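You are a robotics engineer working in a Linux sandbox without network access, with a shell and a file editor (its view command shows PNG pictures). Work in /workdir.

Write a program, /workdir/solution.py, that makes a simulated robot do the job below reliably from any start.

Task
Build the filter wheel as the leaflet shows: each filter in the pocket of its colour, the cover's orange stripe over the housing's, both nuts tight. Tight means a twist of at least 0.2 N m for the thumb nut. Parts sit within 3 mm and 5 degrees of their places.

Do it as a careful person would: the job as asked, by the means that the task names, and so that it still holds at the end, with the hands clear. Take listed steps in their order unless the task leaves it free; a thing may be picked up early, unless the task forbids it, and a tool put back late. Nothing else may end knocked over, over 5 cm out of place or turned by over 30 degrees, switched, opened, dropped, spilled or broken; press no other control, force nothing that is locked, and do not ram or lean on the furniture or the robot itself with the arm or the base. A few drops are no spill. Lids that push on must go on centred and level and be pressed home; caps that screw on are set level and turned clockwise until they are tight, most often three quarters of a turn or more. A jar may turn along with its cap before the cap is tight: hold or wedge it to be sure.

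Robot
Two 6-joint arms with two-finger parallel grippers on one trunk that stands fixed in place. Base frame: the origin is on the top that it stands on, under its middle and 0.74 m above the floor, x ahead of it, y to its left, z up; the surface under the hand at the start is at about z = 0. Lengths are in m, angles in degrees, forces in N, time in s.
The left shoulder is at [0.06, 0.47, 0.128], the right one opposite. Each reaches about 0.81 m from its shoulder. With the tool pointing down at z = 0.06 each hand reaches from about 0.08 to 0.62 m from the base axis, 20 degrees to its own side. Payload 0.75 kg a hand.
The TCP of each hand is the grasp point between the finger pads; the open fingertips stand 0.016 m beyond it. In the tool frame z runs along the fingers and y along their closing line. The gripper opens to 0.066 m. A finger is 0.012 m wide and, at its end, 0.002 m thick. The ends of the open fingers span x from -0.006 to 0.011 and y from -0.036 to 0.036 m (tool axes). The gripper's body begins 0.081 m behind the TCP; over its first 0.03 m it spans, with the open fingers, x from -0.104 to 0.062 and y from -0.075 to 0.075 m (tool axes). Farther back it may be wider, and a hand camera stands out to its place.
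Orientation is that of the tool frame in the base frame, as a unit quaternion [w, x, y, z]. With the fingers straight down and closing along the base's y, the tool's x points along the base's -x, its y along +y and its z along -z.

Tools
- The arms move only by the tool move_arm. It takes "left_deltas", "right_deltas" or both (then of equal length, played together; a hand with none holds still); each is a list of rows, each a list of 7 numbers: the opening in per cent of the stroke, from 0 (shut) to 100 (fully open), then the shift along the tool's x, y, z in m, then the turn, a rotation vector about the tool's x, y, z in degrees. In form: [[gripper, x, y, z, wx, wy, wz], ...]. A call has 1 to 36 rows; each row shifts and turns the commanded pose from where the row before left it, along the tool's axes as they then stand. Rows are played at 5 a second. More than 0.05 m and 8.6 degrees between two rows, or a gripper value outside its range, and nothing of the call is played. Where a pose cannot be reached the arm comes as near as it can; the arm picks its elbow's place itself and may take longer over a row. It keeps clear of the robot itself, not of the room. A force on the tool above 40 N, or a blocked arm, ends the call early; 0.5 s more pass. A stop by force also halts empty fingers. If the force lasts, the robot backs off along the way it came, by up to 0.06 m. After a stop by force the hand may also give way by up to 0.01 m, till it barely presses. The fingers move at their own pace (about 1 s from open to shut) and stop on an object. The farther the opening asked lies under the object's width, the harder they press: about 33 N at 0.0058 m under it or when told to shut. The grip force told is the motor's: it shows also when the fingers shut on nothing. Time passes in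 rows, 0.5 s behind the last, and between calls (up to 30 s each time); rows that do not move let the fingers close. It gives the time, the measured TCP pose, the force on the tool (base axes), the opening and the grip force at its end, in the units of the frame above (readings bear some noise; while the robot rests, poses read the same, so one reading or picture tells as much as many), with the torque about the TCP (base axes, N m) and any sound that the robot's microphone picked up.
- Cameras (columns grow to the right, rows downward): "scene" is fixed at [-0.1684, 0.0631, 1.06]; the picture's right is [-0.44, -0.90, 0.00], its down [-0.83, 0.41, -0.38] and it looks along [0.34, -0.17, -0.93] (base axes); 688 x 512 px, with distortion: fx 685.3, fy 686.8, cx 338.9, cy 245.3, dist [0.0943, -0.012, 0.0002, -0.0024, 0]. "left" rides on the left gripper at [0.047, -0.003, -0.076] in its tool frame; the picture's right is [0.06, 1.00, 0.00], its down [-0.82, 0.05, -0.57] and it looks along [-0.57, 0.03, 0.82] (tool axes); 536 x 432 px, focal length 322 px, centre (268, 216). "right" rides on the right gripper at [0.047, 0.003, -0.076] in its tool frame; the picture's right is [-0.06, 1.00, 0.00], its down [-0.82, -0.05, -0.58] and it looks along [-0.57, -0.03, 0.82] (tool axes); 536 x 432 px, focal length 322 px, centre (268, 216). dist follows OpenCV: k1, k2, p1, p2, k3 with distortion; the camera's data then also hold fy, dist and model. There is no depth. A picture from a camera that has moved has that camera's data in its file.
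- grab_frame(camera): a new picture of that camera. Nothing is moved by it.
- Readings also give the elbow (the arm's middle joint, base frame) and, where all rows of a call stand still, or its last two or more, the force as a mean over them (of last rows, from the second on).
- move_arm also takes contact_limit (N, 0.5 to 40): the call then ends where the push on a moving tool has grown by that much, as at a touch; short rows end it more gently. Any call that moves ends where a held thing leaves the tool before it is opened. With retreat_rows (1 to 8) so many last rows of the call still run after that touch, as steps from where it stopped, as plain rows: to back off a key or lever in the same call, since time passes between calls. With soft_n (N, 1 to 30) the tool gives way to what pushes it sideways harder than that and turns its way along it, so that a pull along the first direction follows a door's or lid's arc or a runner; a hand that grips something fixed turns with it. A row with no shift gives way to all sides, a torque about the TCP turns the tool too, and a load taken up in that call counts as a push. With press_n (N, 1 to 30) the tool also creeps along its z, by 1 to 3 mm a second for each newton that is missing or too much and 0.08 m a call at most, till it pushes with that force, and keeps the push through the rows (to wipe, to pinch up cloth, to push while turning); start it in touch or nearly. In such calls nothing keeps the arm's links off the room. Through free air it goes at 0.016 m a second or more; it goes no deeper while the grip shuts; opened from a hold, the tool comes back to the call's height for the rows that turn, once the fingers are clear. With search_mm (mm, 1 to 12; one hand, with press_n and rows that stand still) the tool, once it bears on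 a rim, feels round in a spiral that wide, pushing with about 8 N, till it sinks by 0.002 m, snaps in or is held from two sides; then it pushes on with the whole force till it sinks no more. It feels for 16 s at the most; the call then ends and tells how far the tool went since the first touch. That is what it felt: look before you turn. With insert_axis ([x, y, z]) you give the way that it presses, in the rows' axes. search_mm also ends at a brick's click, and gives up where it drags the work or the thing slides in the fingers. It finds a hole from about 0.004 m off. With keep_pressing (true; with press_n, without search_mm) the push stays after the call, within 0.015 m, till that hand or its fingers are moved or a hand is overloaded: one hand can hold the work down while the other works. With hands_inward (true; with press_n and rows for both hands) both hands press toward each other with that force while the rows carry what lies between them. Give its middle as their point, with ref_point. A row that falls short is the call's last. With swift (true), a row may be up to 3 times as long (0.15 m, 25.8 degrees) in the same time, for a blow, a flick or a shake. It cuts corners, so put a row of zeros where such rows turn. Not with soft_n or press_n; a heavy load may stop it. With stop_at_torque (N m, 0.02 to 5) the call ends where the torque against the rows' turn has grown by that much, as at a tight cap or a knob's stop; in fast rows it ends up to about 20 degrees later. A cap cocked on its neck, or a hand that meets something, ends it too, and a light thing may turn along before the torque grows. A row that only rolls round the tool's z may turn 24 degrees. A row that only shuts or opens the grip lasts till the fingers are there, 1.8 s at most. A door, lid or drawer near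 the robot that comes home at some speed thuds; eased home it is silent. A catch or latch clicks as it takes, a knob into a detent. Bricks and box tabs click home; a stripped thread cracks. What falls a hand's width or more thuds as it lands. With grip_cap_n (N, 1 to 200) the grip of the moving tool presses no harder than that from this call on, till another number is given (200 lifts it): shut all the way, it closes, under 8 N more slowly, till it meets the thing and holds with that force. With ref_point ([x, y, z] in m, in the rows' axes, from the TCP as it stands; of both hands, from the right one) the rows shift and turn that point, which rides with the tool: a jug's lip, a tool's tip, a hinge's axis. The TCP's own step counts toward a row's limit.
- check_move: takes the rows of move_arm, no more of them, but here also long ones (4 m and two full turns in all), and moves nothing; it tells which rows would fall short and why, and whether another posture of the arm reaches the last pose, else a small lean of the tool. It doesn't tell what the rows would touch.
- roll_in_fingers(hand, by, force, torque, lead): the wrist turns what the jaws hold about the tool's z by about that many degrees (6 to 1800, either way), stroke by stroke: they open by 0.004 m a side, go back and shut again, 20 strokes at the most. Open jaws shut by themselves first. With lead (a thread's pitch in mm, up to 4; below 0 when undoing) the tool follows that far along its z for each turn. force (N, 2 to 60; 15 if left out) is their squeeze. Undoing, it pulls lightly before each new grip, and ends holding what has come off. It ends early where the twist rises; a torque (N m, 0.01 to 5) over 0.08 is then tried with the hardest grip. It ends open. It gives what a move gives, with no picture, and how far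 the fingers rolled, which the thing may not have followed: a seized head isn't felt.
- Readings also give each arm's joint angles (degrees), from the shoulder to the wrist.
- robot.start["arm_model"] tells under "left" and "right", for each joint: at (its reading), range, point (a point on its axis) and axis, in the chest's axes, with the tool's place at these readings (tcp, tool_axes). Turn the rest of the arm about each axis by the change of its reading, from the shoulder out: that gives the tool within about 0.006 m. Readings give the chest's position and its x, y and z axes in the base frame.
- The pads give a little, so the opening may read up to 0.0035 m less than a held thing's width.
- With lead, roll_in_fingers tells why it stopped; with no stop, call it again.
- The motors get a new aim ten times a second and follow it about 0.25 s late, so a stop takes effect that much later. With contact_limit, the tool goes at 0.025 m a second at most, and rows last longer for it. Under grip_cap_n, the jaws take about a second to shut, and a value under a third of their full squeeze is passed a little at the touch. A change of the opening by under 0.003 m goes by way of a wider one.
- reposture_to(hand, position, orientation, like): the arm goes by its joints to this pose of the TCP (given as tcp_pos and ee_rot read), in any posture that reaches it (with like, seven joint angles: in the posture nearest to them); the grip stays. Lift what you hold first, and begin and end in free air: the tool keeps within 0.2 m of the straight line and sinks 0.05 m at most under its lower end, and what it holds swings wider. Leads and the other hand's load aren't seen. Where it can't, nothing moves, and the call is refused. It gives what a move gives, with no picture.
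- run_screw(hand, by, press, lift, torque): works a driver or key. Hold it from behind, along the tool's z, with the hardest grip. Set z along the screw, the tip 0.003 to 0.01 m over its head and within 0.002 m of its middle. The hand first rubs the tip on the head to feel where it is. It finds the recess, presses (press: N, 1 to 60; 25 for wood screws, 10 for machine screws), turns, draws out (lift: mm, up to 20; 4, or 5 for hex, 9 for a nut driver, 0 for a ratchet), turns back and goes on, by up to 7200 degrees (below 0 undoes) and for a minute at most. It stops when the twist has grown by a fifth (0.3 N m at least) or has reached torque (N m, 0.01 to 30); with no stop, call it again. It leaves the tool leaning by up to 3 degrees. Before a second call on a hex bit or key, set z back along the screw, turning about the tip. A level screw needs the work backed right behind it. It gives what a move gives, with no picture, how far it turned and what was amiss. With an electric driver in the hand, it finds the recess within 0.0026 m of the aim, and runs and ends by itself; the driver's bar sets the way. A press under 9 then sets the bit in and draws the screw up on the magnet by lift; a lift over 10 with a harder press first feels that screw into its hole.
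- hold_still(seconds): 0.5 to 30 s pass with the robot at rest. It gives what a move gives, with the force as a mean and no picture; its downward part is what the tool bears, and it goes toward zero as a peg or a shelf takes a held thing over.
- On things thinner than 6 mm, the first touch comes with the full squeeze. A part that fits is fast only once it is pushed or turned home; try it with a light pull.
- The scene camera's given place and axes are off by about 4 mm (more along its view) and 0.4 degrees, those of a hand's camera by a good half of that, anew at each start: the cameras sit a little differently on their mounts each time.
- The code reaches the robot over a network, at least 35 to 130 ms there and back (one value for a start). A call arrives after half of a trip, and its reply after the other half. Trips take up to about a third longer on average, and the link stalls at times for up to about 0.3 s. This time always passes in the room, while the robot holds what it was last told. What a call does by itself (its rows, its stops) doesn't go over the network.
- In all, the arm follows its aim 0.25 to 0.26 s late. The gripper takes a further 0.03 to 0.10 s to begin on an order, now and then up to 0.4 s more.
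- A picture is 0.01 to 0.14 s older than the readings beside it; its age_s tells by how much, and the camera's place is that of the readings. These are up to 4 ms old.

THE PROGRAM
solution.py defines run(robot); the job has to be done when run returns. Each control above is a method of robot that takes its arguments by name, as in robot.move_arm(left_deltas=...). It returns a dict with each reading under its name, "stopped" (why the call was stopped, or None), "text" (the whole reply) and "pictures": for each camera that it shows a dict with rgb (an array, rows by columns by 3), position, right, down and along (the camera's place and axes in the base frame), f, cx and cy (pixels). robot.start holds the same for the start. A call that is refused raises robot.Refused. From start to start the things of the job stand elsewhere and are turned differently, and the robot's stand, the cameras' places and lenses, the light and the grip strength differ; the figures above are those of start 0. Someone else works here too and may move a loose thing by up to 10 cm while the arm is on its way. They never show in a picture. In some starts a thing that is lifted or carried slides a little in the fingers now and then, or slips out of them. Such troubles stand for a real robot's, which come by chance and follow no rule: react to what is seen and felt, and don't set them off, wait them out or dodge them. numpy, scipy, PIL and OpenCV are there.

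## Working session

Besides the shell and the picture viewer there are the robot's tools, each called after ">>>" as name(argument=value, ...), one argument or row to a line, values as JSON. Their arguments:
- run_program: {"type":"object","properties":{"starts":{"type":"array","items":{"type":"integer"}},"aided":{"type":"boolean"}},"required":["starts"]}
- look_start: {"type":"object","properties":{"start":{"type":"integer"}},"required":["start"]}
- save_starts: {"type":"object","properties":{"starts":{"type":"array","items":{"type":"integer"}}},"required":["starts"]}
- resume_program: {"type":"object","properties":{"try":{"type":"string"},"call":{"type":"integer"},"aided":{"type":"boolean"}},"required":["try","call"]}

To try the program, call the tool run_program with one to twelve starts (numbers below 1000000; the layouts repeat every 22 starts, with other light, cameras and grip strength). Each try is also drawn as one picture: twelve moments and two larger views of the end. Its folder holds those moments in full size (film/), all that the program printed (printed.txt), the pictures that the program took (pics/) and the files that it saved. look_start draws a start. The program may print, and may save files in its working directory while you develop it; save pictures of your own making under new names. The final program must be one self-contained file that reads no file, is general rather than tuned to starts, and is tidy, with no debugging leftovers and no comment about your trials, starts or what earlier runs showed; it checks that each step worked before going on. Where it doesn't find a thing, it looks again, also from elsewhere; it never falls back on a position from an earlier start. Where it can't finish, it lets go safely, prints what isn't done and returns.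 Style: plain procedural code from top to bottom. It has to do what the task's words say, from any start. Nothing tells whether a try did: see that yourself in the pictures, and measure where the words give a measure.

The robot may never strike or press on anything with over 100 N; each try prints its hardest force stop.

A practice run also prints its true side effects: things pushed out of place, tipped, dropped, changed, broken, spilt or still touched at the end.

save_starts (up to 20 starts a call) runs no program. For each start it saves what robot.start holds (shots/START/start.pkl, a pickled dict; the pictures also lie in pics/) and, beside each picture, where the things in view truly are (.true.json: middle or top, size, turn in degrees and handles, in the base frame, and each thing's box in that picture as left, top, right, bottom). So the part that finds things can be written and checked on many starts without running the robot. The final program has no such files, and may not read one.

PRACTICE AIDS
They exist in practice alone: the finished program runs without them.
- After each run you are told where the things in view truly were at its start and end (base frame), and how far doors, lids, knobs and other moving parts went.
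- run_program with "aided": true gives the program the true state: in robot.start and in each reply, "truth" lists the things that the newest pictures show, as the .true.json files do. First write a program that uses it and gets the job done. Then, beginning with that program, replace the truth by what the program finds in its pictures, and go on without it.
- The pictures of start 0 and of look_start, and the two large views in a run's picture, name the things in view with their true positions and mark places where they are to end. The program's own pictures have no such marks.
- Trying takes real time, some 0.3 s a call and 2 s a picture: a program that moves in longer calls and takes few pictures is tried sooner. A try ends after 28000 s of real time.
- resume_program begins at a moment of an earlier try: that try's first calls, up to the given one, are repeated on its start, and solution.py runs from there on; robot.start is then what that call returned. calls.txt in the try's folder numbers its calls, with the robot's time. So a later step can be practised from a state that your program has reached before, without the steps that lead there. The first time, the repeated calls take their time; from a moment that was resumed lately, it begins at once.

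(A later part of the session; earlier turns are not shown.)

View /workdir/view/l.png

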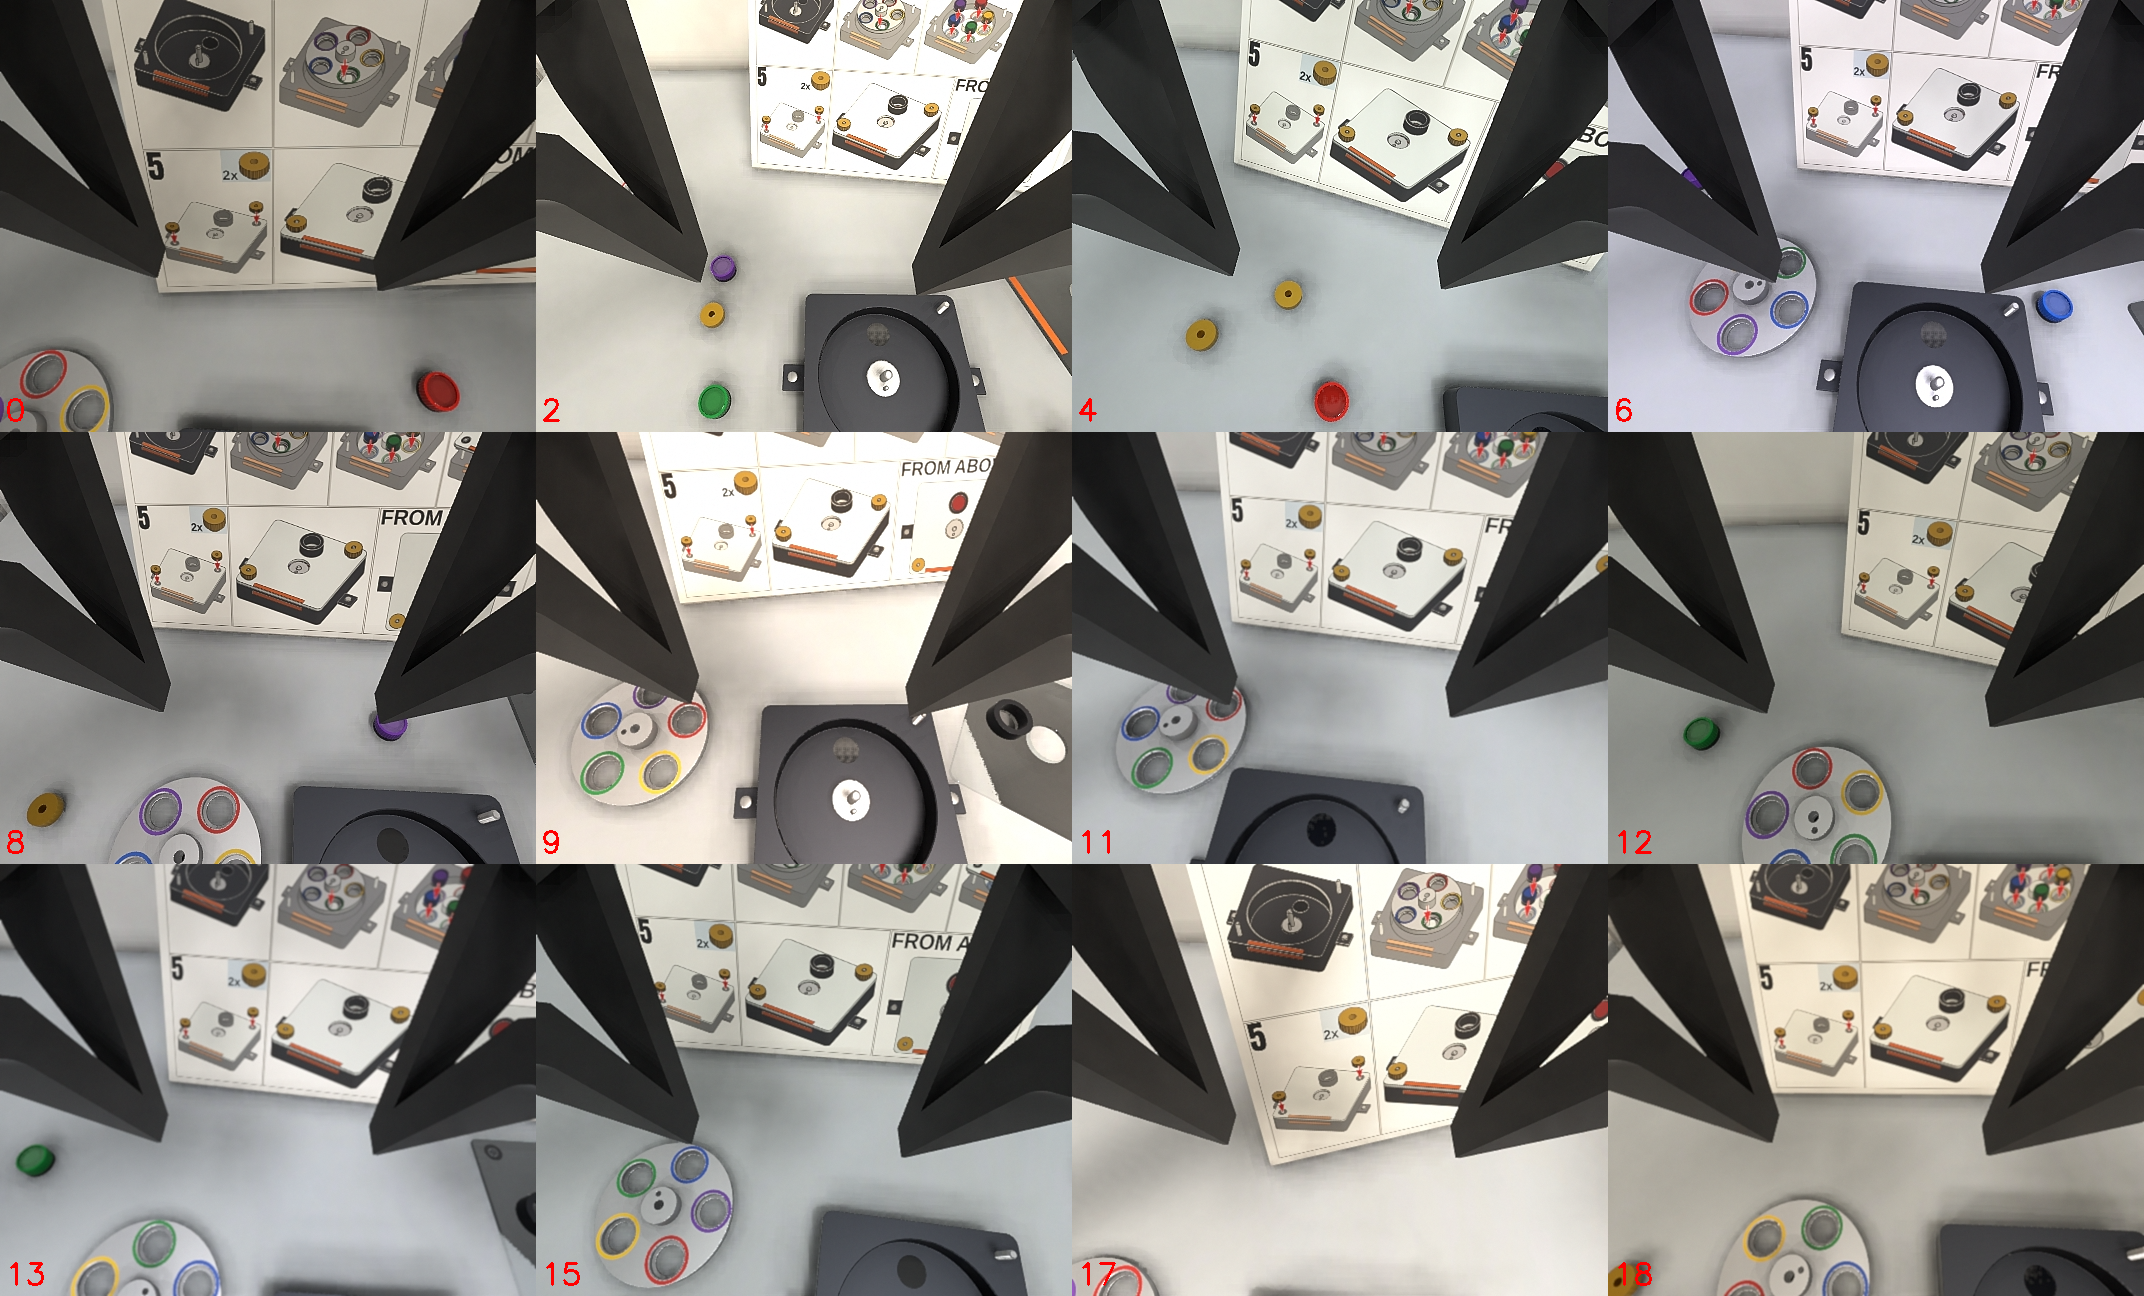

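View /workdir/view/sc2.png

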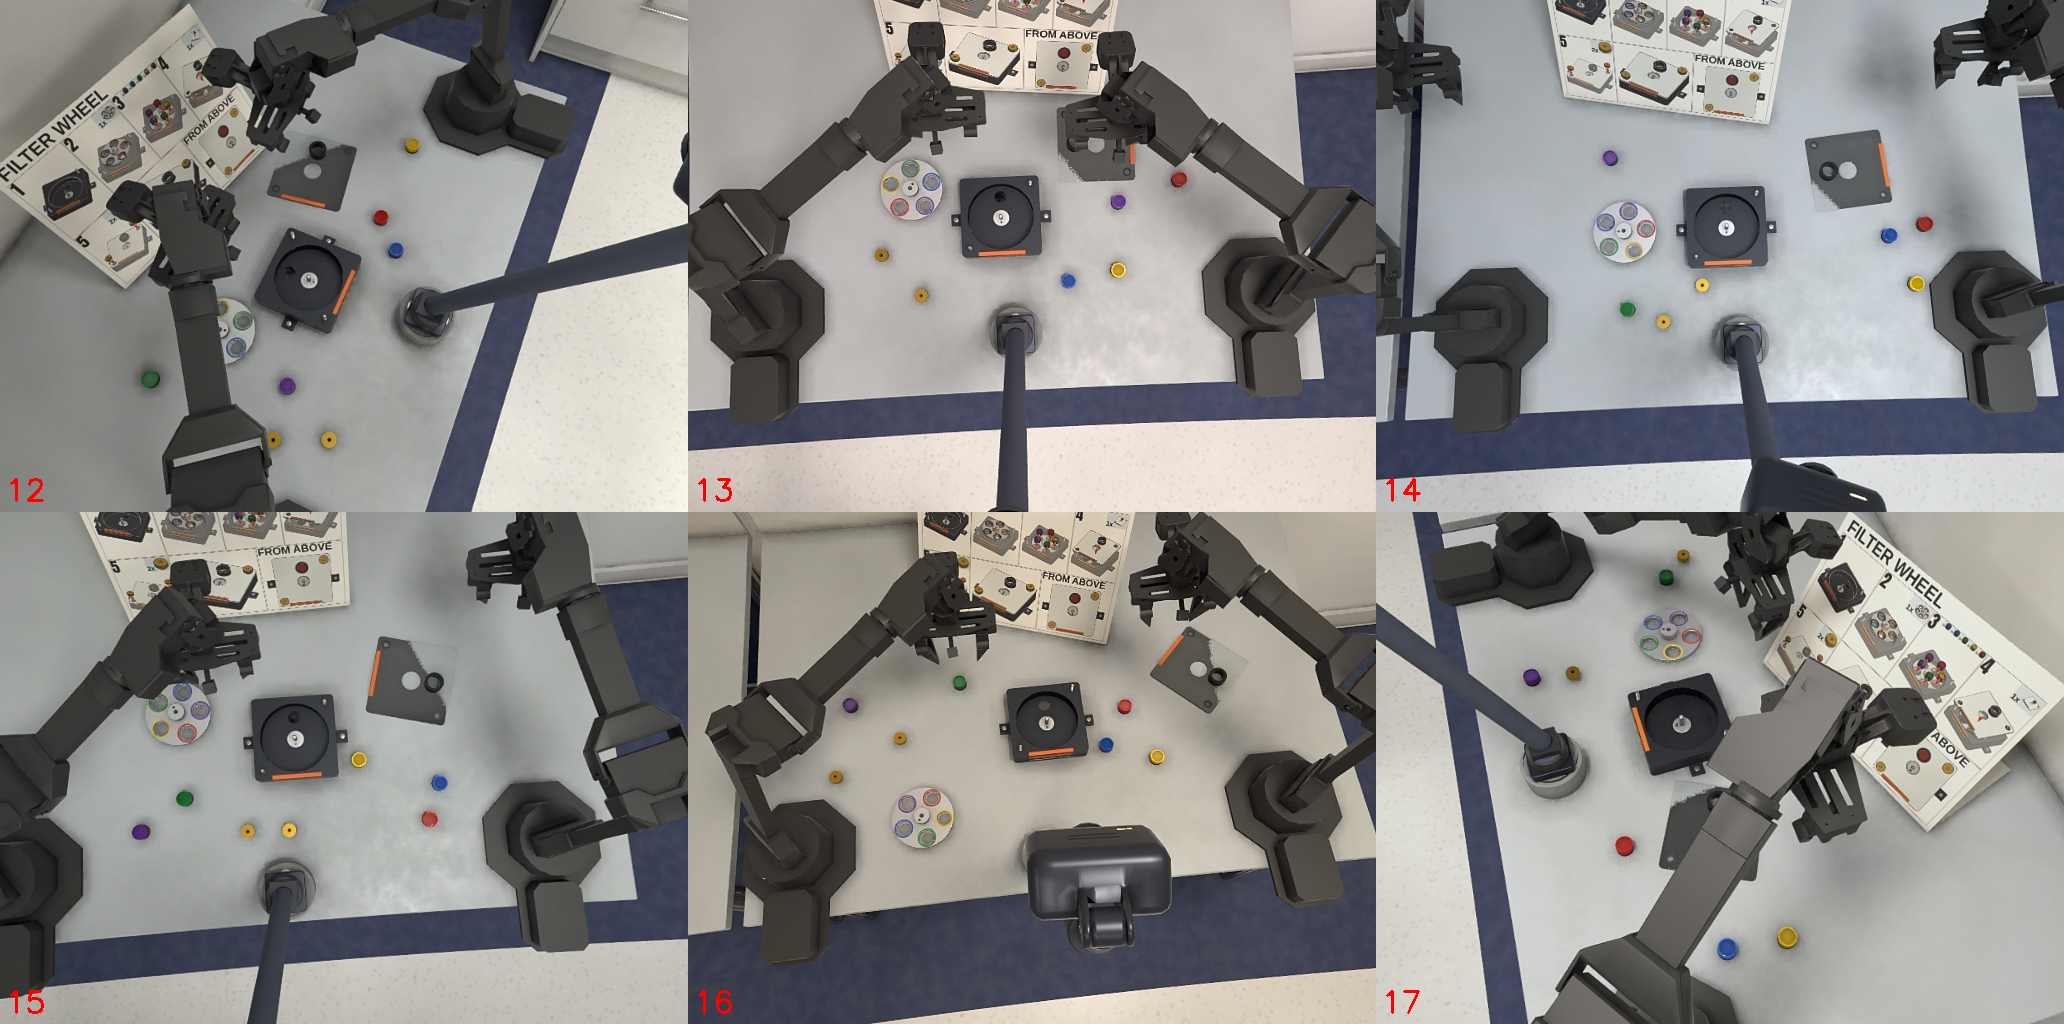

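```bash
mkdir -p /workdir/dev; cd /workdir; cat > solution.py <<'EOF'
import numpy as np, pickle, os, time
from scipy.spatial.transform import Rotation as Rot

def q2R(q): return Rot.from_quat([q[1],q[2],q[3],q[0]]).as_matrix()
def R2q(R):
    q=Rot.from_matrix(R).as_quat(); return [q[3],q[0],q[1],q[2]]
DOWN=np.diag([-1.,1,-1])
def down(yaw,pitch=0): return Rot.from_euler('z',yaw,degrees=True).as_matrix()@Rot.from_euler('y',pitch,degrees=True).as_matrix()@DOWN
LOG=[]
def run(robot):
    print(os.getcwd(), os.path.exists('/workdir/dev'), os.cpu_count(), [a for a in dir(robot) if not a.startswith('_')])
    st={'r':robot.start}
    cmd={h:(np.array(robot.start[h+'_tcp_pos']),q2R(robot.start[h+'_ee_rot'])) for h in('left','right')}
    def go(h,p,R,g=100,show=False):
        p0,R0=cmd[h]; p=np.array(p,float)
        rv=Rot.from_matrix(R0.T@R).as_rotvec()
        n=int(max(1,np.ceil(np.linalg.norm(p-p0)/0.03),np.ceil(np.degrees(np.linalg.norm(rv))/7)))
        rows=[];Rc=R0
        for i in range(n):
            rows.append([g,*(Rc.T@(p-p0)/n),*np.degrees(rv/n)]); Rc=Rc@Rot.from_rotvec(rv/n).as_matrix()
        t=time.time()
        r=robot.move_arm(**{h+'_deltas':rows})
        cmd[h]=(p,R)
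        pm=np.array(r[h+'_tcp_pos']);Rm=q2R(r[h+'_ee_rot'])
        print(h,'clk',r['clock'],'cmd',p.round(4),'err',((pm-p)*1000).round(1),np.degrees(Rot.from_matrix(Rm@R.T).as_rotvec()).round(2),r['stopped'],r[h+'_force'],list(r['pictures']),round(time.time()-t,1))
        if show: print(r['text'])
        LOG.append(r)
        return r
    def pic(c):
        t=time.time()
        r=robot.grab_frame(camera=c); LOG.append(r); print('pic',c,round(time.time()-t,1),r.get('clock')); return r
    go('right',[0.28,-0.33,0.25],down(0),show=True)
    go('left',[0.30,0.02,0.25],down(0,-25)); print(pic('left')['text'])
    go('left',[0.36,0.03,0.22],down(0,-25)); pic('left')
    go('left',[0.36,-0.10,0.22],down(-15,-25)); pic('left')
    go('left',[0.30,0.0,0.15],down(0)); pic('left')
    go('left',[0.28,0.0,0.10],down(0)); pic('left'); pic('scene')
    go('left',[0.26,0.0,0.07],down(0)); pic('left')
    go('left',[0.26,0.0,0.07],down(-45)); pic('left')
    go('left',[0.26,0.0,0.07],down(-90)); pic('left')
    go('left',[0.26,0.0,0.10],down(-130)); pic('left')
    go('left',[0.31,0.21,0.12],down(0)); pic('left')
    go('left',[0.30,0.213,0.06],down(0)); pic('left')
    go('left',[0.16,0.18,0.08],down(0)); pic('left')
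    go('left',[0.145,0.182,0.045],down(0)); pic('left')
    go('left',[0.087,0.173,0.045],down(0)); pic('left')
    go('left',[0.2,0.3,0.2],down(0))
    go('right',[0.28,-0.34,0.13],down(0)); pic('right')
    go('right',[0.27,-0.34,0.07],down(0)); pic('right')
    go('right',[0.27,-0.34,0.07],down(60)); pic('right')
    go('right',[0.28,-0.33,0.25],down(0)); pic('scene')
    pickle.dump(LOG,open('log.pkl','wb'))
EOF
```

```text
(no output)
```

>>> run_program(
  starts=[0],
  aided=true,
)

```text
start 0: the program ran to its end; ended at 34 s after 39 calls; force stops 0; side effects: none; picture: runs/004_start0/film.png
truly, at the start (base frame, m): filter disc middle [0.29, 0.213, 0.012], turned -83.0 degrees; red filter middle [0.338, -0.104, 0.009], turned 142.0 degrees; yellow filter middle [0.156, -0.155, 0.009], turned 135.0 degrees; green filter middle [0.092, 0.298, 0.009], turned -122.0 degrees; blue filter middle [0.073, -0.139, 0.009], turned 7.0 degrees; purple filter middle [0.087, 0.173, 0.009], turned 139.0 degrees; clear cover middle [0.263, -0.341, 0.011], turned 157.0 degrees; thumb nut middle [0.015, 0.09, 0.008], turned -22.0 degrees; thumb nut middle [0.145, 0.182, 0.008], turned -180.0 degrees; leaflet middle [0.523, -0.057, 0.133], turned -85.0 degrees
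truly, at the end (base frame, m): filter disc middle [0.29, 0.213, 0.012], turned -83.0 degrees; red filter middle [0.338, -0.104, 0.009], turned 142.0 degrees; yellow filter middle [0.156, -0.155, 0.009], turned 135.0 degrees; green filter middle [0.092, 0.298, 0.009], turned -122.0 degrees; blue filter middle [0.073, -0.139, 0.009], turned 7.0 degrees; purple filter middle [0.087, 0.173, 0.009], turned 139.0 degrees; clear cover middle [0.263, -0.341, 0.011], turned 157.0 degrees; thumb nut middle [0.015, 0.09, 0.008], turned -22.0 degrees; thumb nut middle [0.145, 0.182, 0.008], turned -180.0 degrees; leaflet middle [0.523, -0.057, 0.133], turned -85.0 degrees
 position: [-0.0001, 0.0001, 0.1279]
chest axes: [[1.0, 0.0, 0.0], [0.0, 1.0, 0.0], [0.0, 0.0, 1.0]]
left clk 3.0 cmd [0.3  0.02 0.25] err [-1.5 -2.2 -6.8] [ 0.71  0.63 -0.55] None [6.6, -18.2, 7.7] [] 1.2
pic left 1.3 None
taken
left clk 4.2 cmd [0.36 0.03 0.22] err [-0.8  1.8  5.9] [-0.63 -0.41  0.21] None [-0.9, 2.1, 1.2] [] 1.2
pic left 1.3 None
left clk 5.6 cmd [ 0.36 -0.1   0.22] err [-0.2 64.7  2.4] [-0.24 -0.09  7.55] None [-4.8, 9.0, -3.8] [] 1.3
pic left 1.8 None
left clk 7.3 cmd [0.3  0.   0.15] err [-11.7  53.5  -5.4] [ 0.69 -0.11  7.11] None [7.1, -14.7, 2.3] [] 1.5
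pic left 1.3 None
left clk 8.3 cmd [0.28 0.   0.1 ] err [-11.9  51.3   0. ] [ 0.11 -0.23  7.11] None [3.9, -8.3, 2.7] [] 1.0
pic left 1.3 None
pic scene 1.6 None
left clk 9.3 cmd [0.26 0.   0.07] err [-10.8  47.3   6.1] [-0.69 -0.46  7.22] None [1.0, -3.0, 3.6] [] 0.9
pic left 1.2 None
left clk 11.4 cmd [0.26 0.   0.07] err [-11.1  48.2   4. ] [-0.64 -0.35  7.55] None [-0.5, 4.2, 0.6] [] 1.7
pic left 1.2 None
left clk 13.4 cmd [0.26 0.   0.07] err [-11.4  49.    3.3] [-0.32 -0.32  7.29] None [0.7, 0.2, 1.8] [] 1.7
pic left 1.8 None
left clk 15.2 cmd [0.26 0.   0.1 ] err [-12.6  52.4 -10.5] [1.14 0.28 7.64] None [0.3, -0.2, -6.1] [] 1.5
pic left 1.3 None
left clk 19.6 cmd [0.31 0.21 0.12] err [-37.9  52.5  -0.3] [-0.34 -0.23  6.77] None [6.1, -6.7, 0.6] [] 3.5
pic left 1.7 None
left clk 20.8 cmd [0.3   0.213 0.06 ] err [-37.2  51.9   5.7] [-0.92 -0.69  7.11] None [2.7, -1.7, 5.0] [] 1.1
pic left 1.0 None
left clk 22.4 cmd [0.16 0.18 0.08] err [-34.2  38.7  -2.5] [ 0.23 -0.46  7.11] None [-0.2, -1.0, -6.4] [] 1.4
pic left 1.2 None
left clk 23.5 cmd [0.145 0.182 0.045] err [-32.1  32.    5.9] [-1.03 -0.8   7.11] None [1.8, -1.2, 4.5] [] 0.9
pic left 1.2 None
left clk 24.5 cmd [0.087 0.173 0.045] err [-30.3  30.8   1.1] [-0.34 -0.8   7.11] None [0.0, 7.6, -1.2] [] 0.9
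pic left 1.2 None
left clk 26.7 cmd [0.2 0.3 0.2] err [-50.6  41.7  -3.5] [-0.23 -0.23  7.22] None [-0.5, -0.5, -5.4] [] 1.8
right clk 28.2 cmd [ 0.28 -0.34  0.13] err [-0.6  1.8  3.5] [ 0.46 -0.34  0.  ] None [-0.6, 1.0, 4.5] [] 2.0
pic right 1.1 None
right clk 29.5 cmd [ 0.27 -0.34  0.07] err [1.6 0.9 3.5] [ 0.46 -0.34  0.  ] None [1.6, -1.0, 4.0] [] 1.1
pic right 1.3 None
right clk 31.9 cmd [ 0.27 -0.34  0.07] err [0.3 1.9 1.7] [ 0.53 -0.23 -0.25] None [2.3, 2.3, 2.2] [] 1.9
pic right 1.8 None
right clk 34.3 cmd [ 0.28 -0.33  0.25] err [-0.9 -0.8 -1.8] [0.11 0.23 0.34] None [-3.5, -2.6, -5.7] [] 1.9
pic scene 1.6 None
```

```bash
cd /workdir; ls runs/004_start0 runs/004_start0/pics | head -70; head -c 2500 runs/004_start0/printed.txt; head -8 runs/004_start0/calls.txt | cut -c1-300
```

```text
runs/004_start0:
calls.txt
film
film.png
log.pkl
pics
printed.txt
solution.py

runs/004_start0/pics:
000_left.json
000_left.png
000_right.json
000_right.png
000_scene.json
000_scene.png
003_left.json
003_left.png
005_left.json
005_left.png
008_left.json
008_left.png
010_left.json
010_left.png
012_left.json
012_left.png
013_scene.json
013_scene.png
015_left.json
015_left.png
017_left.json
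017_left.png
020_left.json
020_left.png
022_left.json
022_left.png
025_left.json
025_left.png
027_left.json
027_left.png
029_left.json
029_left.png
031_left.json
031_left.png
033_left.json
033_left.png
037_right.json
037_right.png
039_right.json
039_right.png
042_right.json
042_right.png
044_scene.json
044_scene.png
/workdir/runs/004_start0 True 2 ['Refused', 'start']
right clk 1.6 cmd [ 0.28 -0.33  0.25] err [ 0.9  0.8 -0.2] [-0.11  0.69  0.  ] None [5.8, 4.1, 5.2] [] 1.5
clock: 1.6
left_tcp_pos: [0.3497, 0.0408, 0.2319]
left_ee_rot: [-0.005, 0.003, 1.0, 0.007]
left_force: [-9.0, 13.9, -6.3]
left_torque: [-0.24, -0.15, -0.01]
left_opening: 0.0658
left_finger_force: 0.1
left_joint angles: [56.0, 43.4, 0.0, 21.7, 0.1, 116.0, 55.6]
left_elbow: [0.2011, 0.2627, 0.3049]
right_tcp_pos: [0.2809, -0.3292, 0.2498]
right_ee_rot: [-0.006, 0.0, 1.0, -0.001]
right_force: [5.8, 4.1, 5.2]
right_torque: [-0.24, 0.23, -0.04]
right_opening: 0.0662
right_finger_force: 0.1
right_joint angles: [32.4, -17.9, 0.0, 104.5, 0.3, 94.0, 32.4]
right_elbow: [0.0301, -0.4919, 0.4318]
right joints allow a turn about the tool's z of: [140.0, -200.0]
chest position: [-0.0001, 0.0001, 0.1279]
chest axes: [[1.0, 0.0, 0.0], [0.0, 1.0, 0.0], [0.0, 0.0, 1.0]]
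left clk 3.0 cmd [0.3  0.02 0.25] err [-1.5 -2.2 -6.8] [ 0.71  0.63 -0.55] None [6.6, -18.2, 7.7] [] 1.2
pic left 1.3 None
taken
left clk 4.2 cmd [0.36 0.03 0.22] err [-0.8  1.8  5.9] [-0.63 -0.41  0.21] None [-0.9, 2.1, 1.2] [] 1.2
pic left 1.3 None
left clk 5.6 cmd [ 0.36 -0.1   0.22] err [-0.2 64.7  2.4] [-0.24 -0.09  7.55] None [-4.8, 9.0, -3.8] [] 1.3
pic left 1.8 None
left clk 7.3 cmd [0.3  0.   0.15] err [-11.7  53.5  -5.4] [ 0.69 -0.11  7.11] None [7.1, -14.7, 2.3] [] 1.5
pic left 1.3 None
left clk 8.3 cmd [0.28 0.   0.1 ] err [-11.9  51.3   0. ] [ 0.11 -0.23  7.11] None [3.9, -8.3, 2.7] [] 1.0
pic left 1.3 None
pic scene 1.6 None
left clk 9.3 cmd [0.26 0.   0.07] err [-10.8  47.3   6.1] [-0.69 -0.46  7.22] None [1.0, -3.0, 3.6] [] 0.9
pic left 1.2 None
left clk 11.4 cmd [0.26 0.   0.07] err [-11.1  48.2   4. ] [-0.64 -0.35  7.55] None [-0.5, 4.2, 0.6] [] 1.7
pic left 1.2 None
left clk 13.4 cmd [0.26 0.   0.07] err [-11.4  49.    3.3] [-0.32 -0.32  7.29] None [0.7, 0.2, 1.8] [] 1.7
pic left 1.8 None
left clk 15.2 cmd [0.26 0.   0.1 ] err [-12.6  52.4 -10.5] [1.14 0.28 7.64] None [0.3, -0.2, -6.1] [] 1.5
pic left 1.3 None
left clk 19.6 cmd [0.31 0.21 0.12] err [-37.9  52.5  -0.3] [-0.34 -0.23  6.77] None [6.1, -6.7, 0.6] [] 3.5
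pic left 1.7 None
left clk 20.8 cmd [0.3   0.213 0.06 ] err [-37.2  51.9   5.7] [-0.92 -0.69  7.11] None [2.7, -1.7, 5.0] [] 1.1
pic left 1.0 None
left clk 22.4 cmd [0.16 0.18 0.08] err [-34.2  38.7  -2.5] [ 0.23 -0.46  7.11] None [-0.2, -1.0, -6.4] [] 1.4
pic left 1.2 None
left clk 23.5 cmd [0.145 0.182 0.045] err [-321 1.6 s move_arm
2 3.0 s move_arm
3 3.0 s grab_frame
4 4.2 s move_arm
5 4.2 s grab_frame
6 5.6 s move_arm
7 5.6 s grab_frame
8 7.3 s move_arm
```

```bash
cd /workdir; cat > dev/mont.py <<'EOF'
import sys, numpy as np, cv2, os
def mont(files,out,cols=3,scale=1.0,rot=True,crop=None):
    ims=[]
    for f in files:
        im=cv2.imread(f) if isinstance(f,str) else f
        if crop: im=im[crop[1]:crop[3],crop[0]:crop[2]]
        if rot and isinstance(f,str) and 'scene' not in f: im=im[::-1,::-1].copy()
        if ims: im=cv2.resize(im,(ims[0].shape[1],ims[0].shape[0]),interpolation=cv2.INTER_CUBIC)
        else: im=cv2.resize(im,None,fx=scale,fy=scale,interpolation=cv2.INTER_CUBIC)
        if isinstance(f,str): cv2.putText(im,os.path.basename(f)[:-4],(4,16),0,0.5,(0,0,255),1)
        ims.append(im)
    while len(ims)%cols: ims.append(np.zeros_like(ims[0]))
    cv2.imwrite(out,np.vstack([np.hstack(ims[i:i+cols]) for i in range(0,len(ims),cols)]))
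if __name__=='__main__':
    mont(sys.argv[4:],sys.argv[1],int(sys.argv[2]),float(sys.argv[3]))
EOF
P=runs/004_start0/pics; python3 dev/mont.py view/a.png 2 1.7 $P/005_left.png $P/008_left.png;  python3 dev/mont.py view/b.png 3 1.2 $P/{012,015,017,020,025,027}_left.png $P/{037,039,042}_right.png
```

```text
(no output)
```

View /workdir/view/a.png

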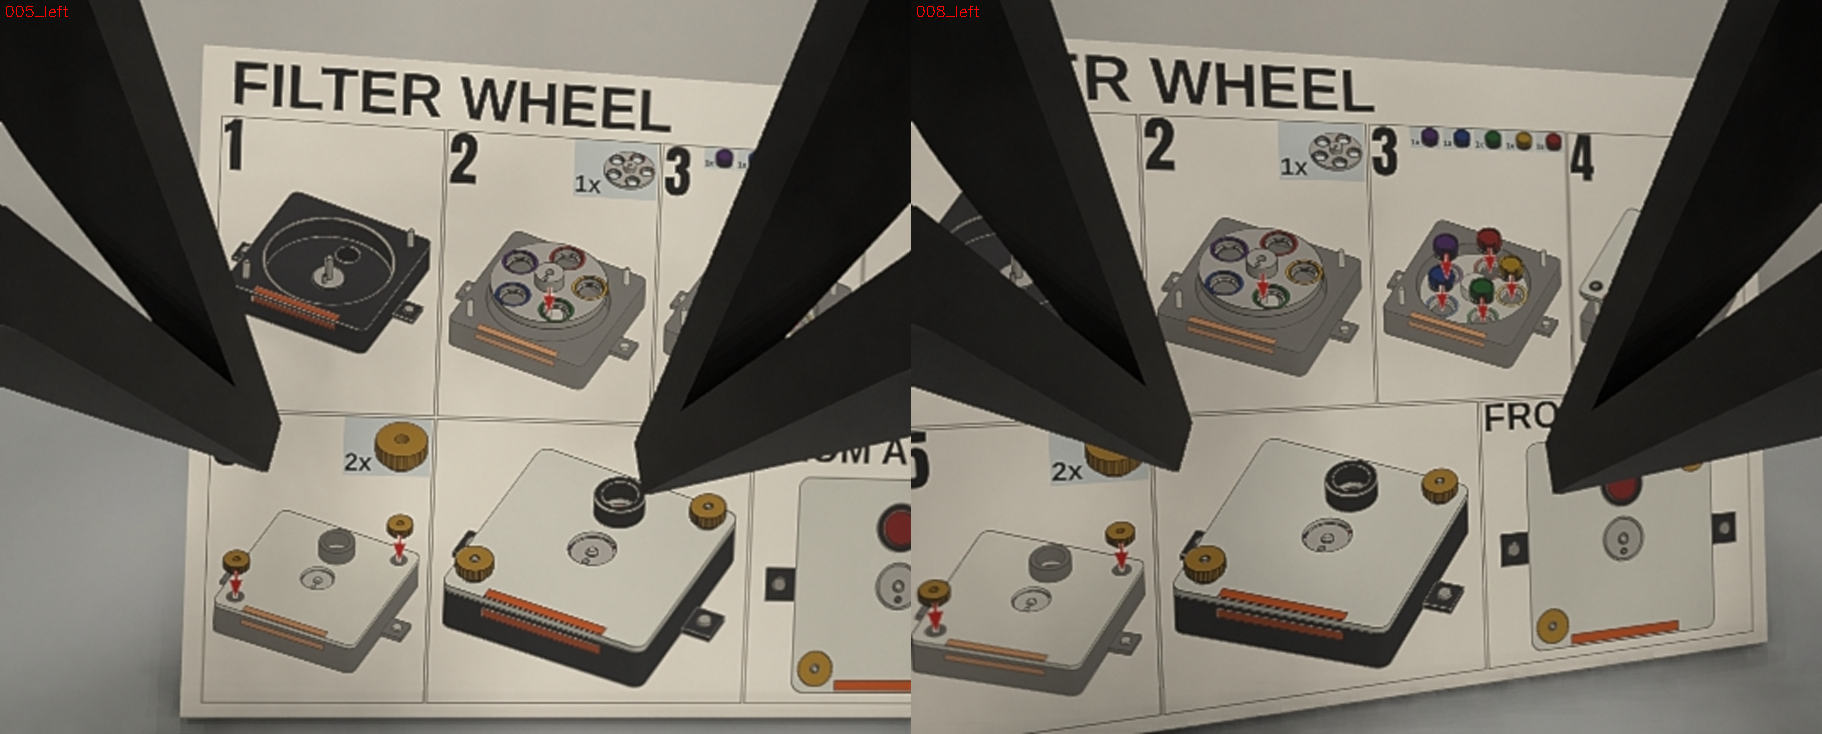

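View /workdir/view/b.png

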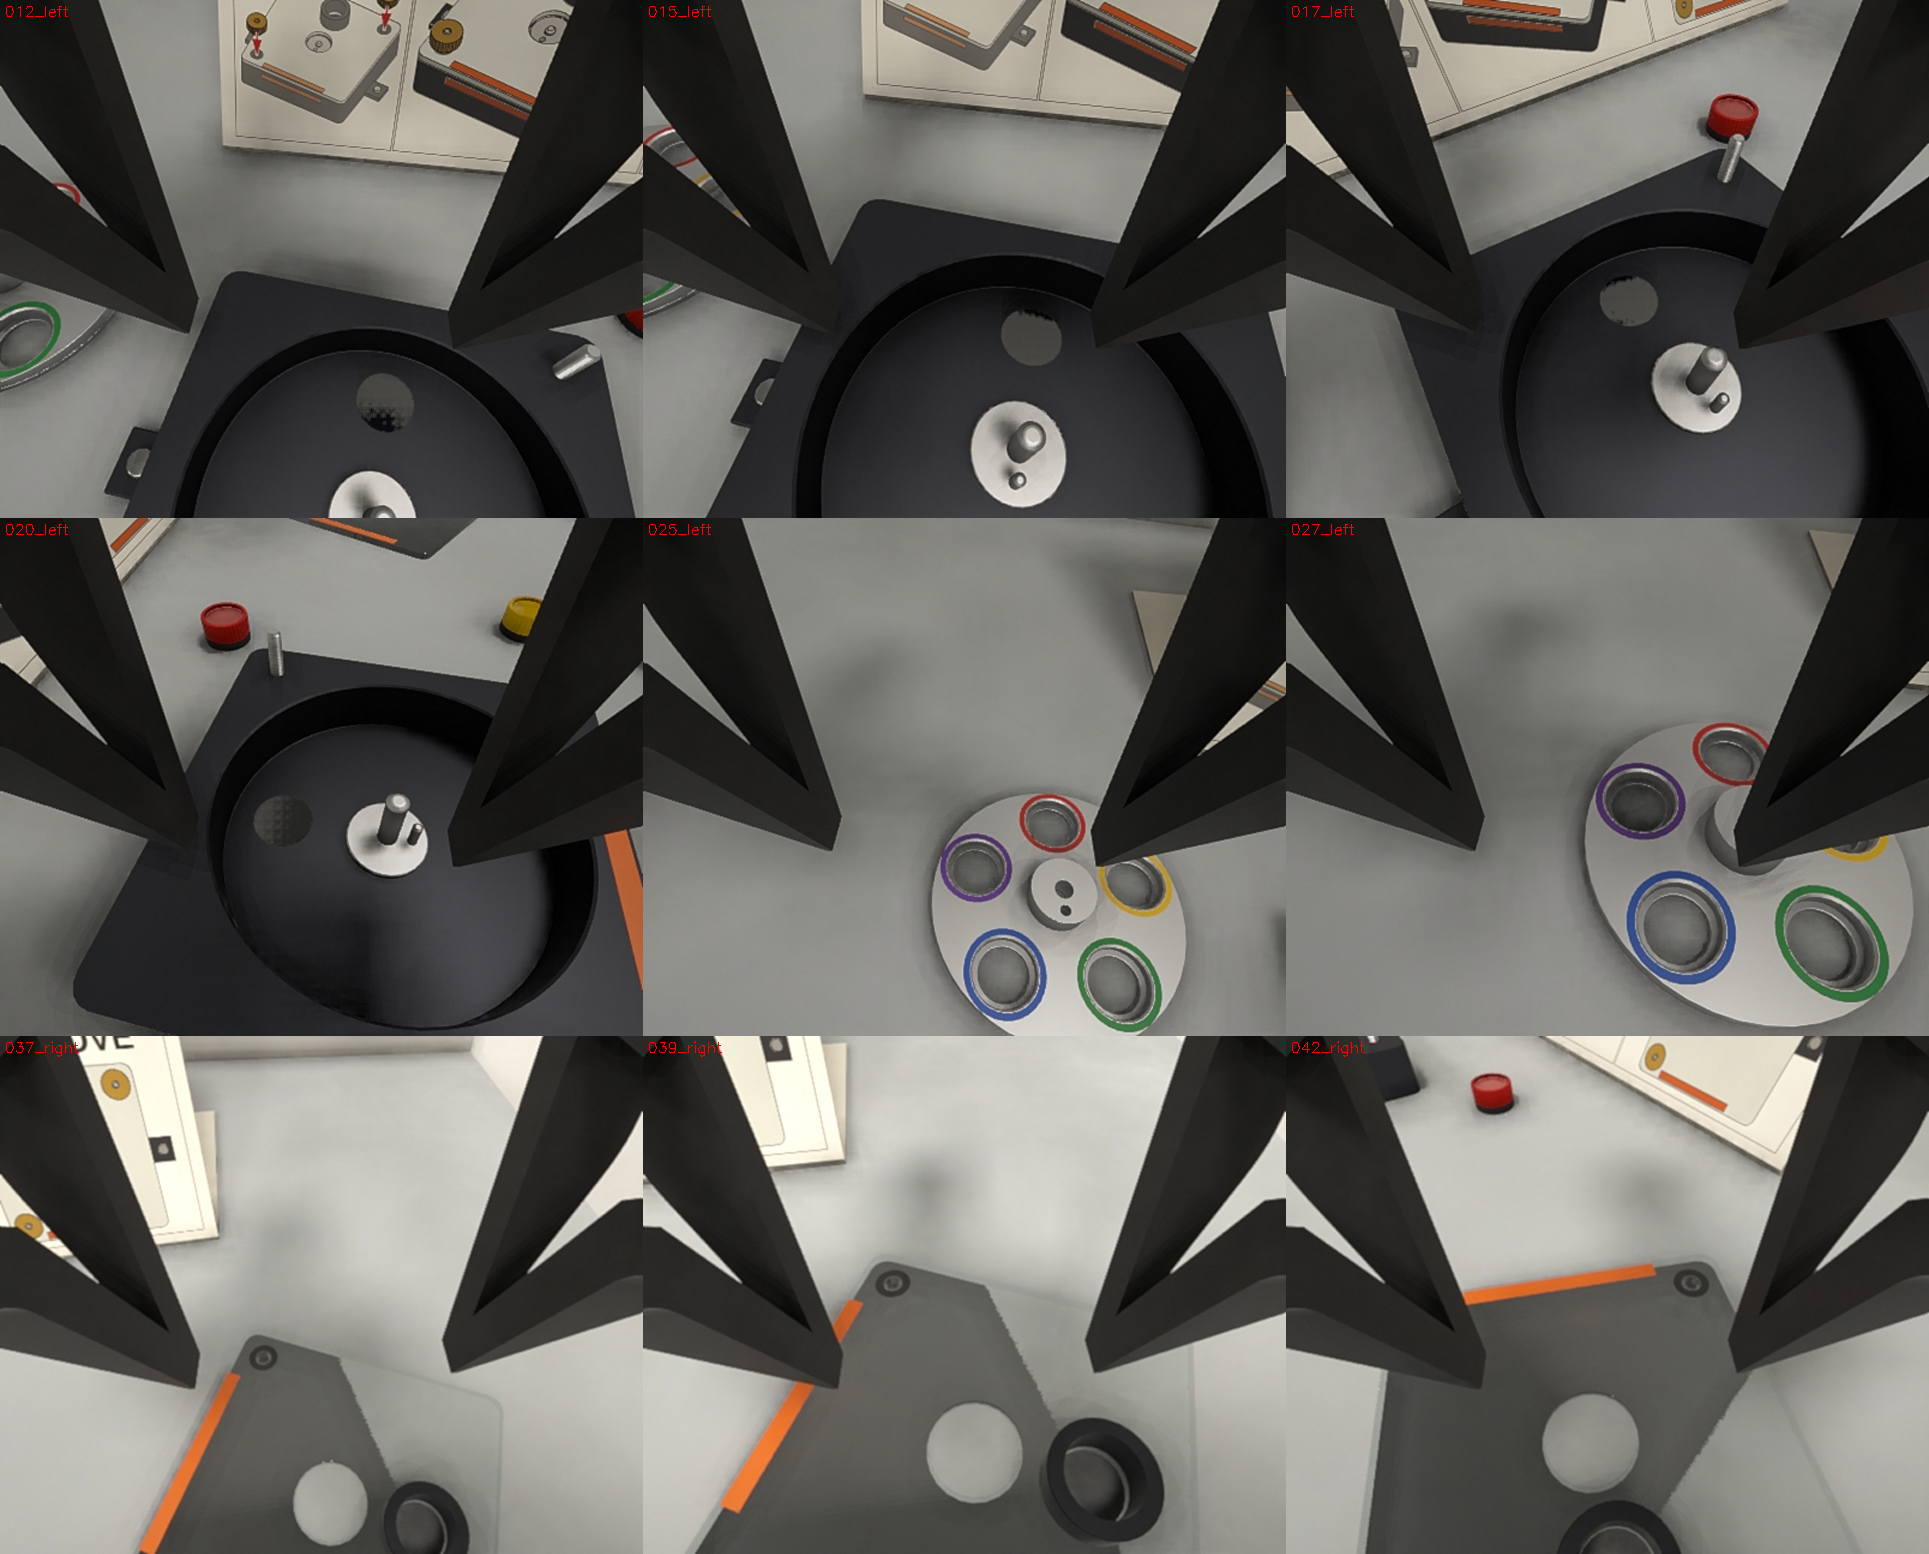

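```bash
cd /workdir; cat > dev/kin.py <<'EOF'
import numpy as np
from scipy.spatial.transform import Rotation as Rot
def q2R(q): return Rot.from_quat([q[1],q[2],q[3],q[0]]).as_matrix()
def mk(R,p):
    T=np.eye(4);T[:3,:3]=R;T[:3,3]=p;return T
J=[0,1,3,4,5,6]
def armmodel(start,h):
    m=start['arm_model'][h]; c=np.array(start['chest position'])
    ax=np.array(m['axis'])[J]; ax/=np.linalg.norm(ax,axis=1)[:,None]
    R=Rot.from_matrix(np.array(m['tool_axes']).T).as_matrix()
    return dict(at=np.radians(m['at'])[J],ax=ax,pt=np.array(m['point'])[J]+c,T=mk(R,np.array(m['tcp'])+c))
def fk(m,q,jac=False):
    T=np.eye(4);Jm=[]
    for a,p,d in zip(m['ax'],m['pt'],q-m['at']):
        Jm.append((T[:3,:3]@a,T[:3,:3]@p+T[:3,3]))
        R=Rot.from_rotvec(a*d).as_matrix(); T=T@mk(R,p-R@p)
    T=T@m['T']
    if jac: return T,np.array([np.r_[np.cross(a,T[:3,3]-p),a] for a,p in Jm]).T
    return T
def ik(m,T,q):
    q=q.copy()
    for i in range(30):
        Tc,Jm=fk(m,q,True)
        e=np.r_[T[:3,3]-Tc[:3,3],Rot.from_matrix(T[:3,:3]@Tc[:3,:3].T).as_rotvec()]
        if np.abs(e).max()<1e-7: break
        q+=np.clip(np.linalg.solve(Jm.T@Jm+1e-7*np.eye(6),Jm.T@e),-.3,.3)
    return q
EOF
cd dev; python3 -c "
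from kin import *
import pickle
np.set_printoptions(precision=2,suppress=True,linewidth=200)
s=pickle.load(open('../shots/0/start.pkl','rb'))
L=pickle.load(open('../runs/004_start0/log.pkl','rb'))
print(L[0].keys()); print(L[2].keys(), {k:v for k,v in L[2]['pictures']['left'].items() if k!='rgb'}); print(L[2].get('truth'))
print(L[5]['text'])
for h in ['left','right']:
  m=armmodel(s,h)
  for r in L:
    if 'clock' in r:
        q=np.radians(r[h+'_joint angles'])[J]
        T=fk(m,q); print(h,np.degrees(q),(T[:3,3]-r[h+'_tcp_pos'])*1000,np.degrees(Rot.from_matrix(T[:3,:3]@q2R(r[h+'_ee_rot']).T).as_rotvec()))
" | cut -c1-900 | uniq
```

```text
dict_keys(['stopped', 'text', 'clock', 'left_tcp_pos', 'left_ee_rot', 'left_force', 'left_torque', 'left_opening', 'left_finger_force', 'left_joint angles', 'left_elbow', 'right_tcp_pos', 'right_ee_rot', 'right_force', 'right_torque', 'right_opening', 'right_finger_force', 'right_joint angles', 'right_elbow', "right joints allow a turn about the tool's z of", 'chest position', 'chest axes', 'truth', 'pictures'])
dict_keys(['stopped', 'text', 'taken', 'truth', 'pictures']) {'position': array([0.23, 0.01, 0.29]), 'right': array([-0.05,  1.  , -0.01]), 'down': array([0.51, 0.04, 0.86]), 'along': array([ 0.86,  0.03, -0.51]), 'f': 322.1, 'cx': 268.0, 'cy': 216.0, 'age_s': 0.094}
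[{'name': 'filter disc', 'centre': [0.29, 0.213, 0.012], 'size': [0.121, 0.121, 0.023], 'yaw': -83.0, 'tilt': 0, 'foot_top_z': [0.0, 0.023]}, {'name': 'red filter', 'centre': [0.338, -0.104, 0.009], 'size': [0.028, 0.028, 0.017], 'yaw': 142.0, 'tilt': 0, 'foot_top_z': [0.0, 0.017]}, {'name': 'yellow filter', 'centre': [0.156, -0.155, 0.009], 'size': [0.028, 0.028, 0.017], 'yaw': 135.0, 'tilt': 0, 'foot_top_z': [0.0, 0.017]}, {'name': 'green filter', 'centre': [0.092, 0.298, 0.009], 'size': [0.028, 0.028, 0.017], 'yaw': -122.0, 'tilt': 0, 'foot_top_z': [0.0, 0.017]}, {'name': 'blue filter', 'centre': [0.073, -0.139, 0.009], 'size': [0.028, 0.028, 0.017], 'yaw': 7.0, 'tilt': 0, 'foot_top_z': [0.0, 0.017]}, {'name': 'purple filter', 'centre': [0.087, 0.173, 0.009], 'size': [0.028, 0.028, 0.017], 'yaw': 139.0, 'tilt': 0, 'foot_top_z': [0.0, 0.017]}, {'name': 'clear cover', 'centre': [0.263, 
clock: 5.6
left_tcp_pos: [0.3598, -0.0353, 0.2224]
left_ee_rot: [0.217, 0.063, 0.974, -0.016]
left_force: [-4.8, 9.0, -3.8]
left_torque: [-0.18, -0.19, -0.04]
left_opening: 0.0658
left_finger_force: 0.0
left_joint angles: [66.4, 49.1, 0.0, 16.6, -21.5, 99.9, 52.5]
left_elbow: [0.1681, 0.2299, 0.28]
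left hand out of reach, approached as far as the arm can: row 3 (row 3: the arm is stretched; short by 0.011 m and 1.0 degrees)
right_tcp_pos: [0.2801, -0.3297, 0.2493]
right_ee_rot: [-0.006, 0.0, 1.0, -0.001]
right_force: [5.5, 3.6, 4.0]
right_torque: [-0.21, 0.19, 0.0]
right_opening: 0.0662
right_finger_force: 0.0
right_joint angles: [32.3, -18.1, 0.0, 104.8, 0.3, 94.0, 32.2]
right_elbow: [0.0275, -0.4876, 0.4318]
left joints allow a turn about the tool's z of: [220.0, -120.0]
chest position: [-0.0001, 0.0001, 0.1279]
chest axes: [[1.0, 0.0, 0.0], [0.0, 1.0, 0.0], [0.0, 0.0, 1.0]]
left [ 56.   43.4  21.7   0.1 116.   55.6] [-0.56 -0.06 -0.2 ] [ 0.05  0.06 -0.06]
left [ 71.   25.8  54.1 -23.1  91.9  67.9] [-0.06  0.11 -0.26] [-0.12 -0.05  0.07]
left [ 63.9  26.7  56.2 -22.4  85.3  63.7] [-0.36  0.49 -0.08] [ 0.02  0.08 -0.03]
left [ 66.4  49.1  16.6 -21.5  99.9  52.5] [-0.34 -0.19 -0.43] [ 0.05  0.05 -0.01]
left [61.5 24.5 71.6 -0.4 84.5 68.6] [-0.6  -0.    0.16] [ 0.02 -0.04 -0.01]
left [63.6 24.3 80.6 -0.2 75.1 70.8] [0.37 0.22 0.11] [-0.05 -0.    0.07]
left [66.  24.3 85.4 -0.1 69.5 73.2] [-0.66 -0.01  0.04] [-0.04  0.04 -0.02]
left [66.  24.4 85.7 -0.2 69.2 28.6] [-0.37 -0.26 -0.14] [ 0.02 -0.1   0.02]
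left [ 66.   24.4  85.8  -0.2  69.3 -16.7] [-0.5  -0.26  0.06] [-0.13 -0.04 -0.03]
left [ 65.9  23.8  83.5  -0.2  74.  -56.4] [-0.24  0.39  0.13] [0.1  0.02 0.04]
left [ 44.3  -8.  120.3   0.1  67.2  50.9] [-0.19  0.28  0.14] [-0.09 -0.1  -0.09]
left [ 45.2  -4.7 128.4   0.2  55.1  52.2] [0.03 0.05 0.07] [-0.1  -0.04  0.04]
left [ 75.7 -10.4 131.9  -0.5  58.7  82.9] [-0.31  0.32 -0.12] [ 0.04  0.03 -0.14]
left [ 78.8  -7.6 135.1  -0.7  51.4  86.3] [-0.34  0.27  0.06] [-0.    0.07 -0.01]
left [ 91.3  -5.5 134.   -1.   51.3  99. ] [-0.05  0.31 -0.2 ] [0.07 0.   0.  ]
left [ 55.2 -39.4 129.7   0.   89.5  62.3] [-0.29  0.13 -0.22] [ 0.05  0.07 -0.09]
left [ 55.1 -39.4 129.5   0.   89.6  62.2] [ 0.03 -0.21 -0.17] [-0.03  0.02  0.03]
left [ 55.1 -39.4 129.5   0.   89.6  62.2] [ 0.03 -0.11 -0.37] [-0.03  0.02  0.03]
left [ 55.1 -39.5 129.4   0.   89.7  62.2] [-0.44  0.39  0.03] [-0.   -0.03 -0.09]
left [ 55.1 -39.5 129.3   0.   89.7  62.2] [-0.34  0.21  0.15] [-0.08 -0.09 -0.09]
right [ 32.4 -17.9 104.5   0.3  94.   32.4] [-0.49  0.42 -0.02] [ 0.04 -0.06 -0.02]
right [ 32.3 -18.  104.7   0.3  94.   32.2] [-0.36 -0.02 -0.2 ] [-0.01  0.03  0.08]
right [ 32.3 -18.1 104.7   0.3  94.   32.2] [-0.44 -0.03  0.26] [ 0.04 -0.06  0.08]
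right [ 32.3 -18.1 104.8   0.3  94.   32.2] [-0.61 -0.2  -0.16] [-0.01  0.03  0.08]
right [ 32.3 -18.1 104.8   0.3  94.   32.2] [-0.51 -0.1  -0.06] [-0.01  0.03  0.08]
right [ 32.3 -18.1 104.8   0.3  93.9  32.2] [-0.21  0.09 -0.07] [ 0.04 -0.06  0.08]
right [ 32.3 -18.1 104.8   0.3  93.9  32.2] [-0.11  0.19  0.03] [ 0.04 -0.06  0.08]
right [ 32.3 -18.2 104.9   0.3  93.9  32.2] [-0.46  0.   -0.03] [ 0.04 -0.06  0.08]
right [ 32.2 -18.2 104.9   0.3  93.9  32.2] [ 0.08  0.02 -0.03] [-0.07 -0.06 -0.02]
right [ 32.2 -18.3 105.    0.3  93.9  32.2] [-0.27 -0.16 -0.1 ] [-0.07  0.06 -0.02]
right [ 32.2 -18.3 105.    0.4  93.9  32.2] [-0.35  0.23 -0.09] [ 0.01  0.11 -0.02]
right [ 32.2 -18.3 105.    0.4  93.9  32.2] [-0.35  0.23 -0.19] [ 0.01  0.11 -0.02]
right [ 32.2 -18.3 105.    0.4  93.8  32.2] [-0.06  0.42 -0.2 ] [ 0.06  0.02 -0.02]
right [ 30.8 -16.7 126.    0.4  70.2  30.6] [-0.54  0.29 -0.  ] [0.11 0.07 0.03]
right [ 31.6 -12.4 134.8   0.3  57.2  31.3] [-0.59  0.05 -0.27] [-0.04  0.09  0.1 ]
right [ 31.8 -12.3 135.1   0.5  56.8 -28.2] [-0.56  0.03 -0.22] [ 0.07  0.09 -0.06]
right [ 32.3 -18.6 105.4   0.2  93.4  31.9] [-0.16  0.14  0.07] [-0.06  0.01  0.03]
```

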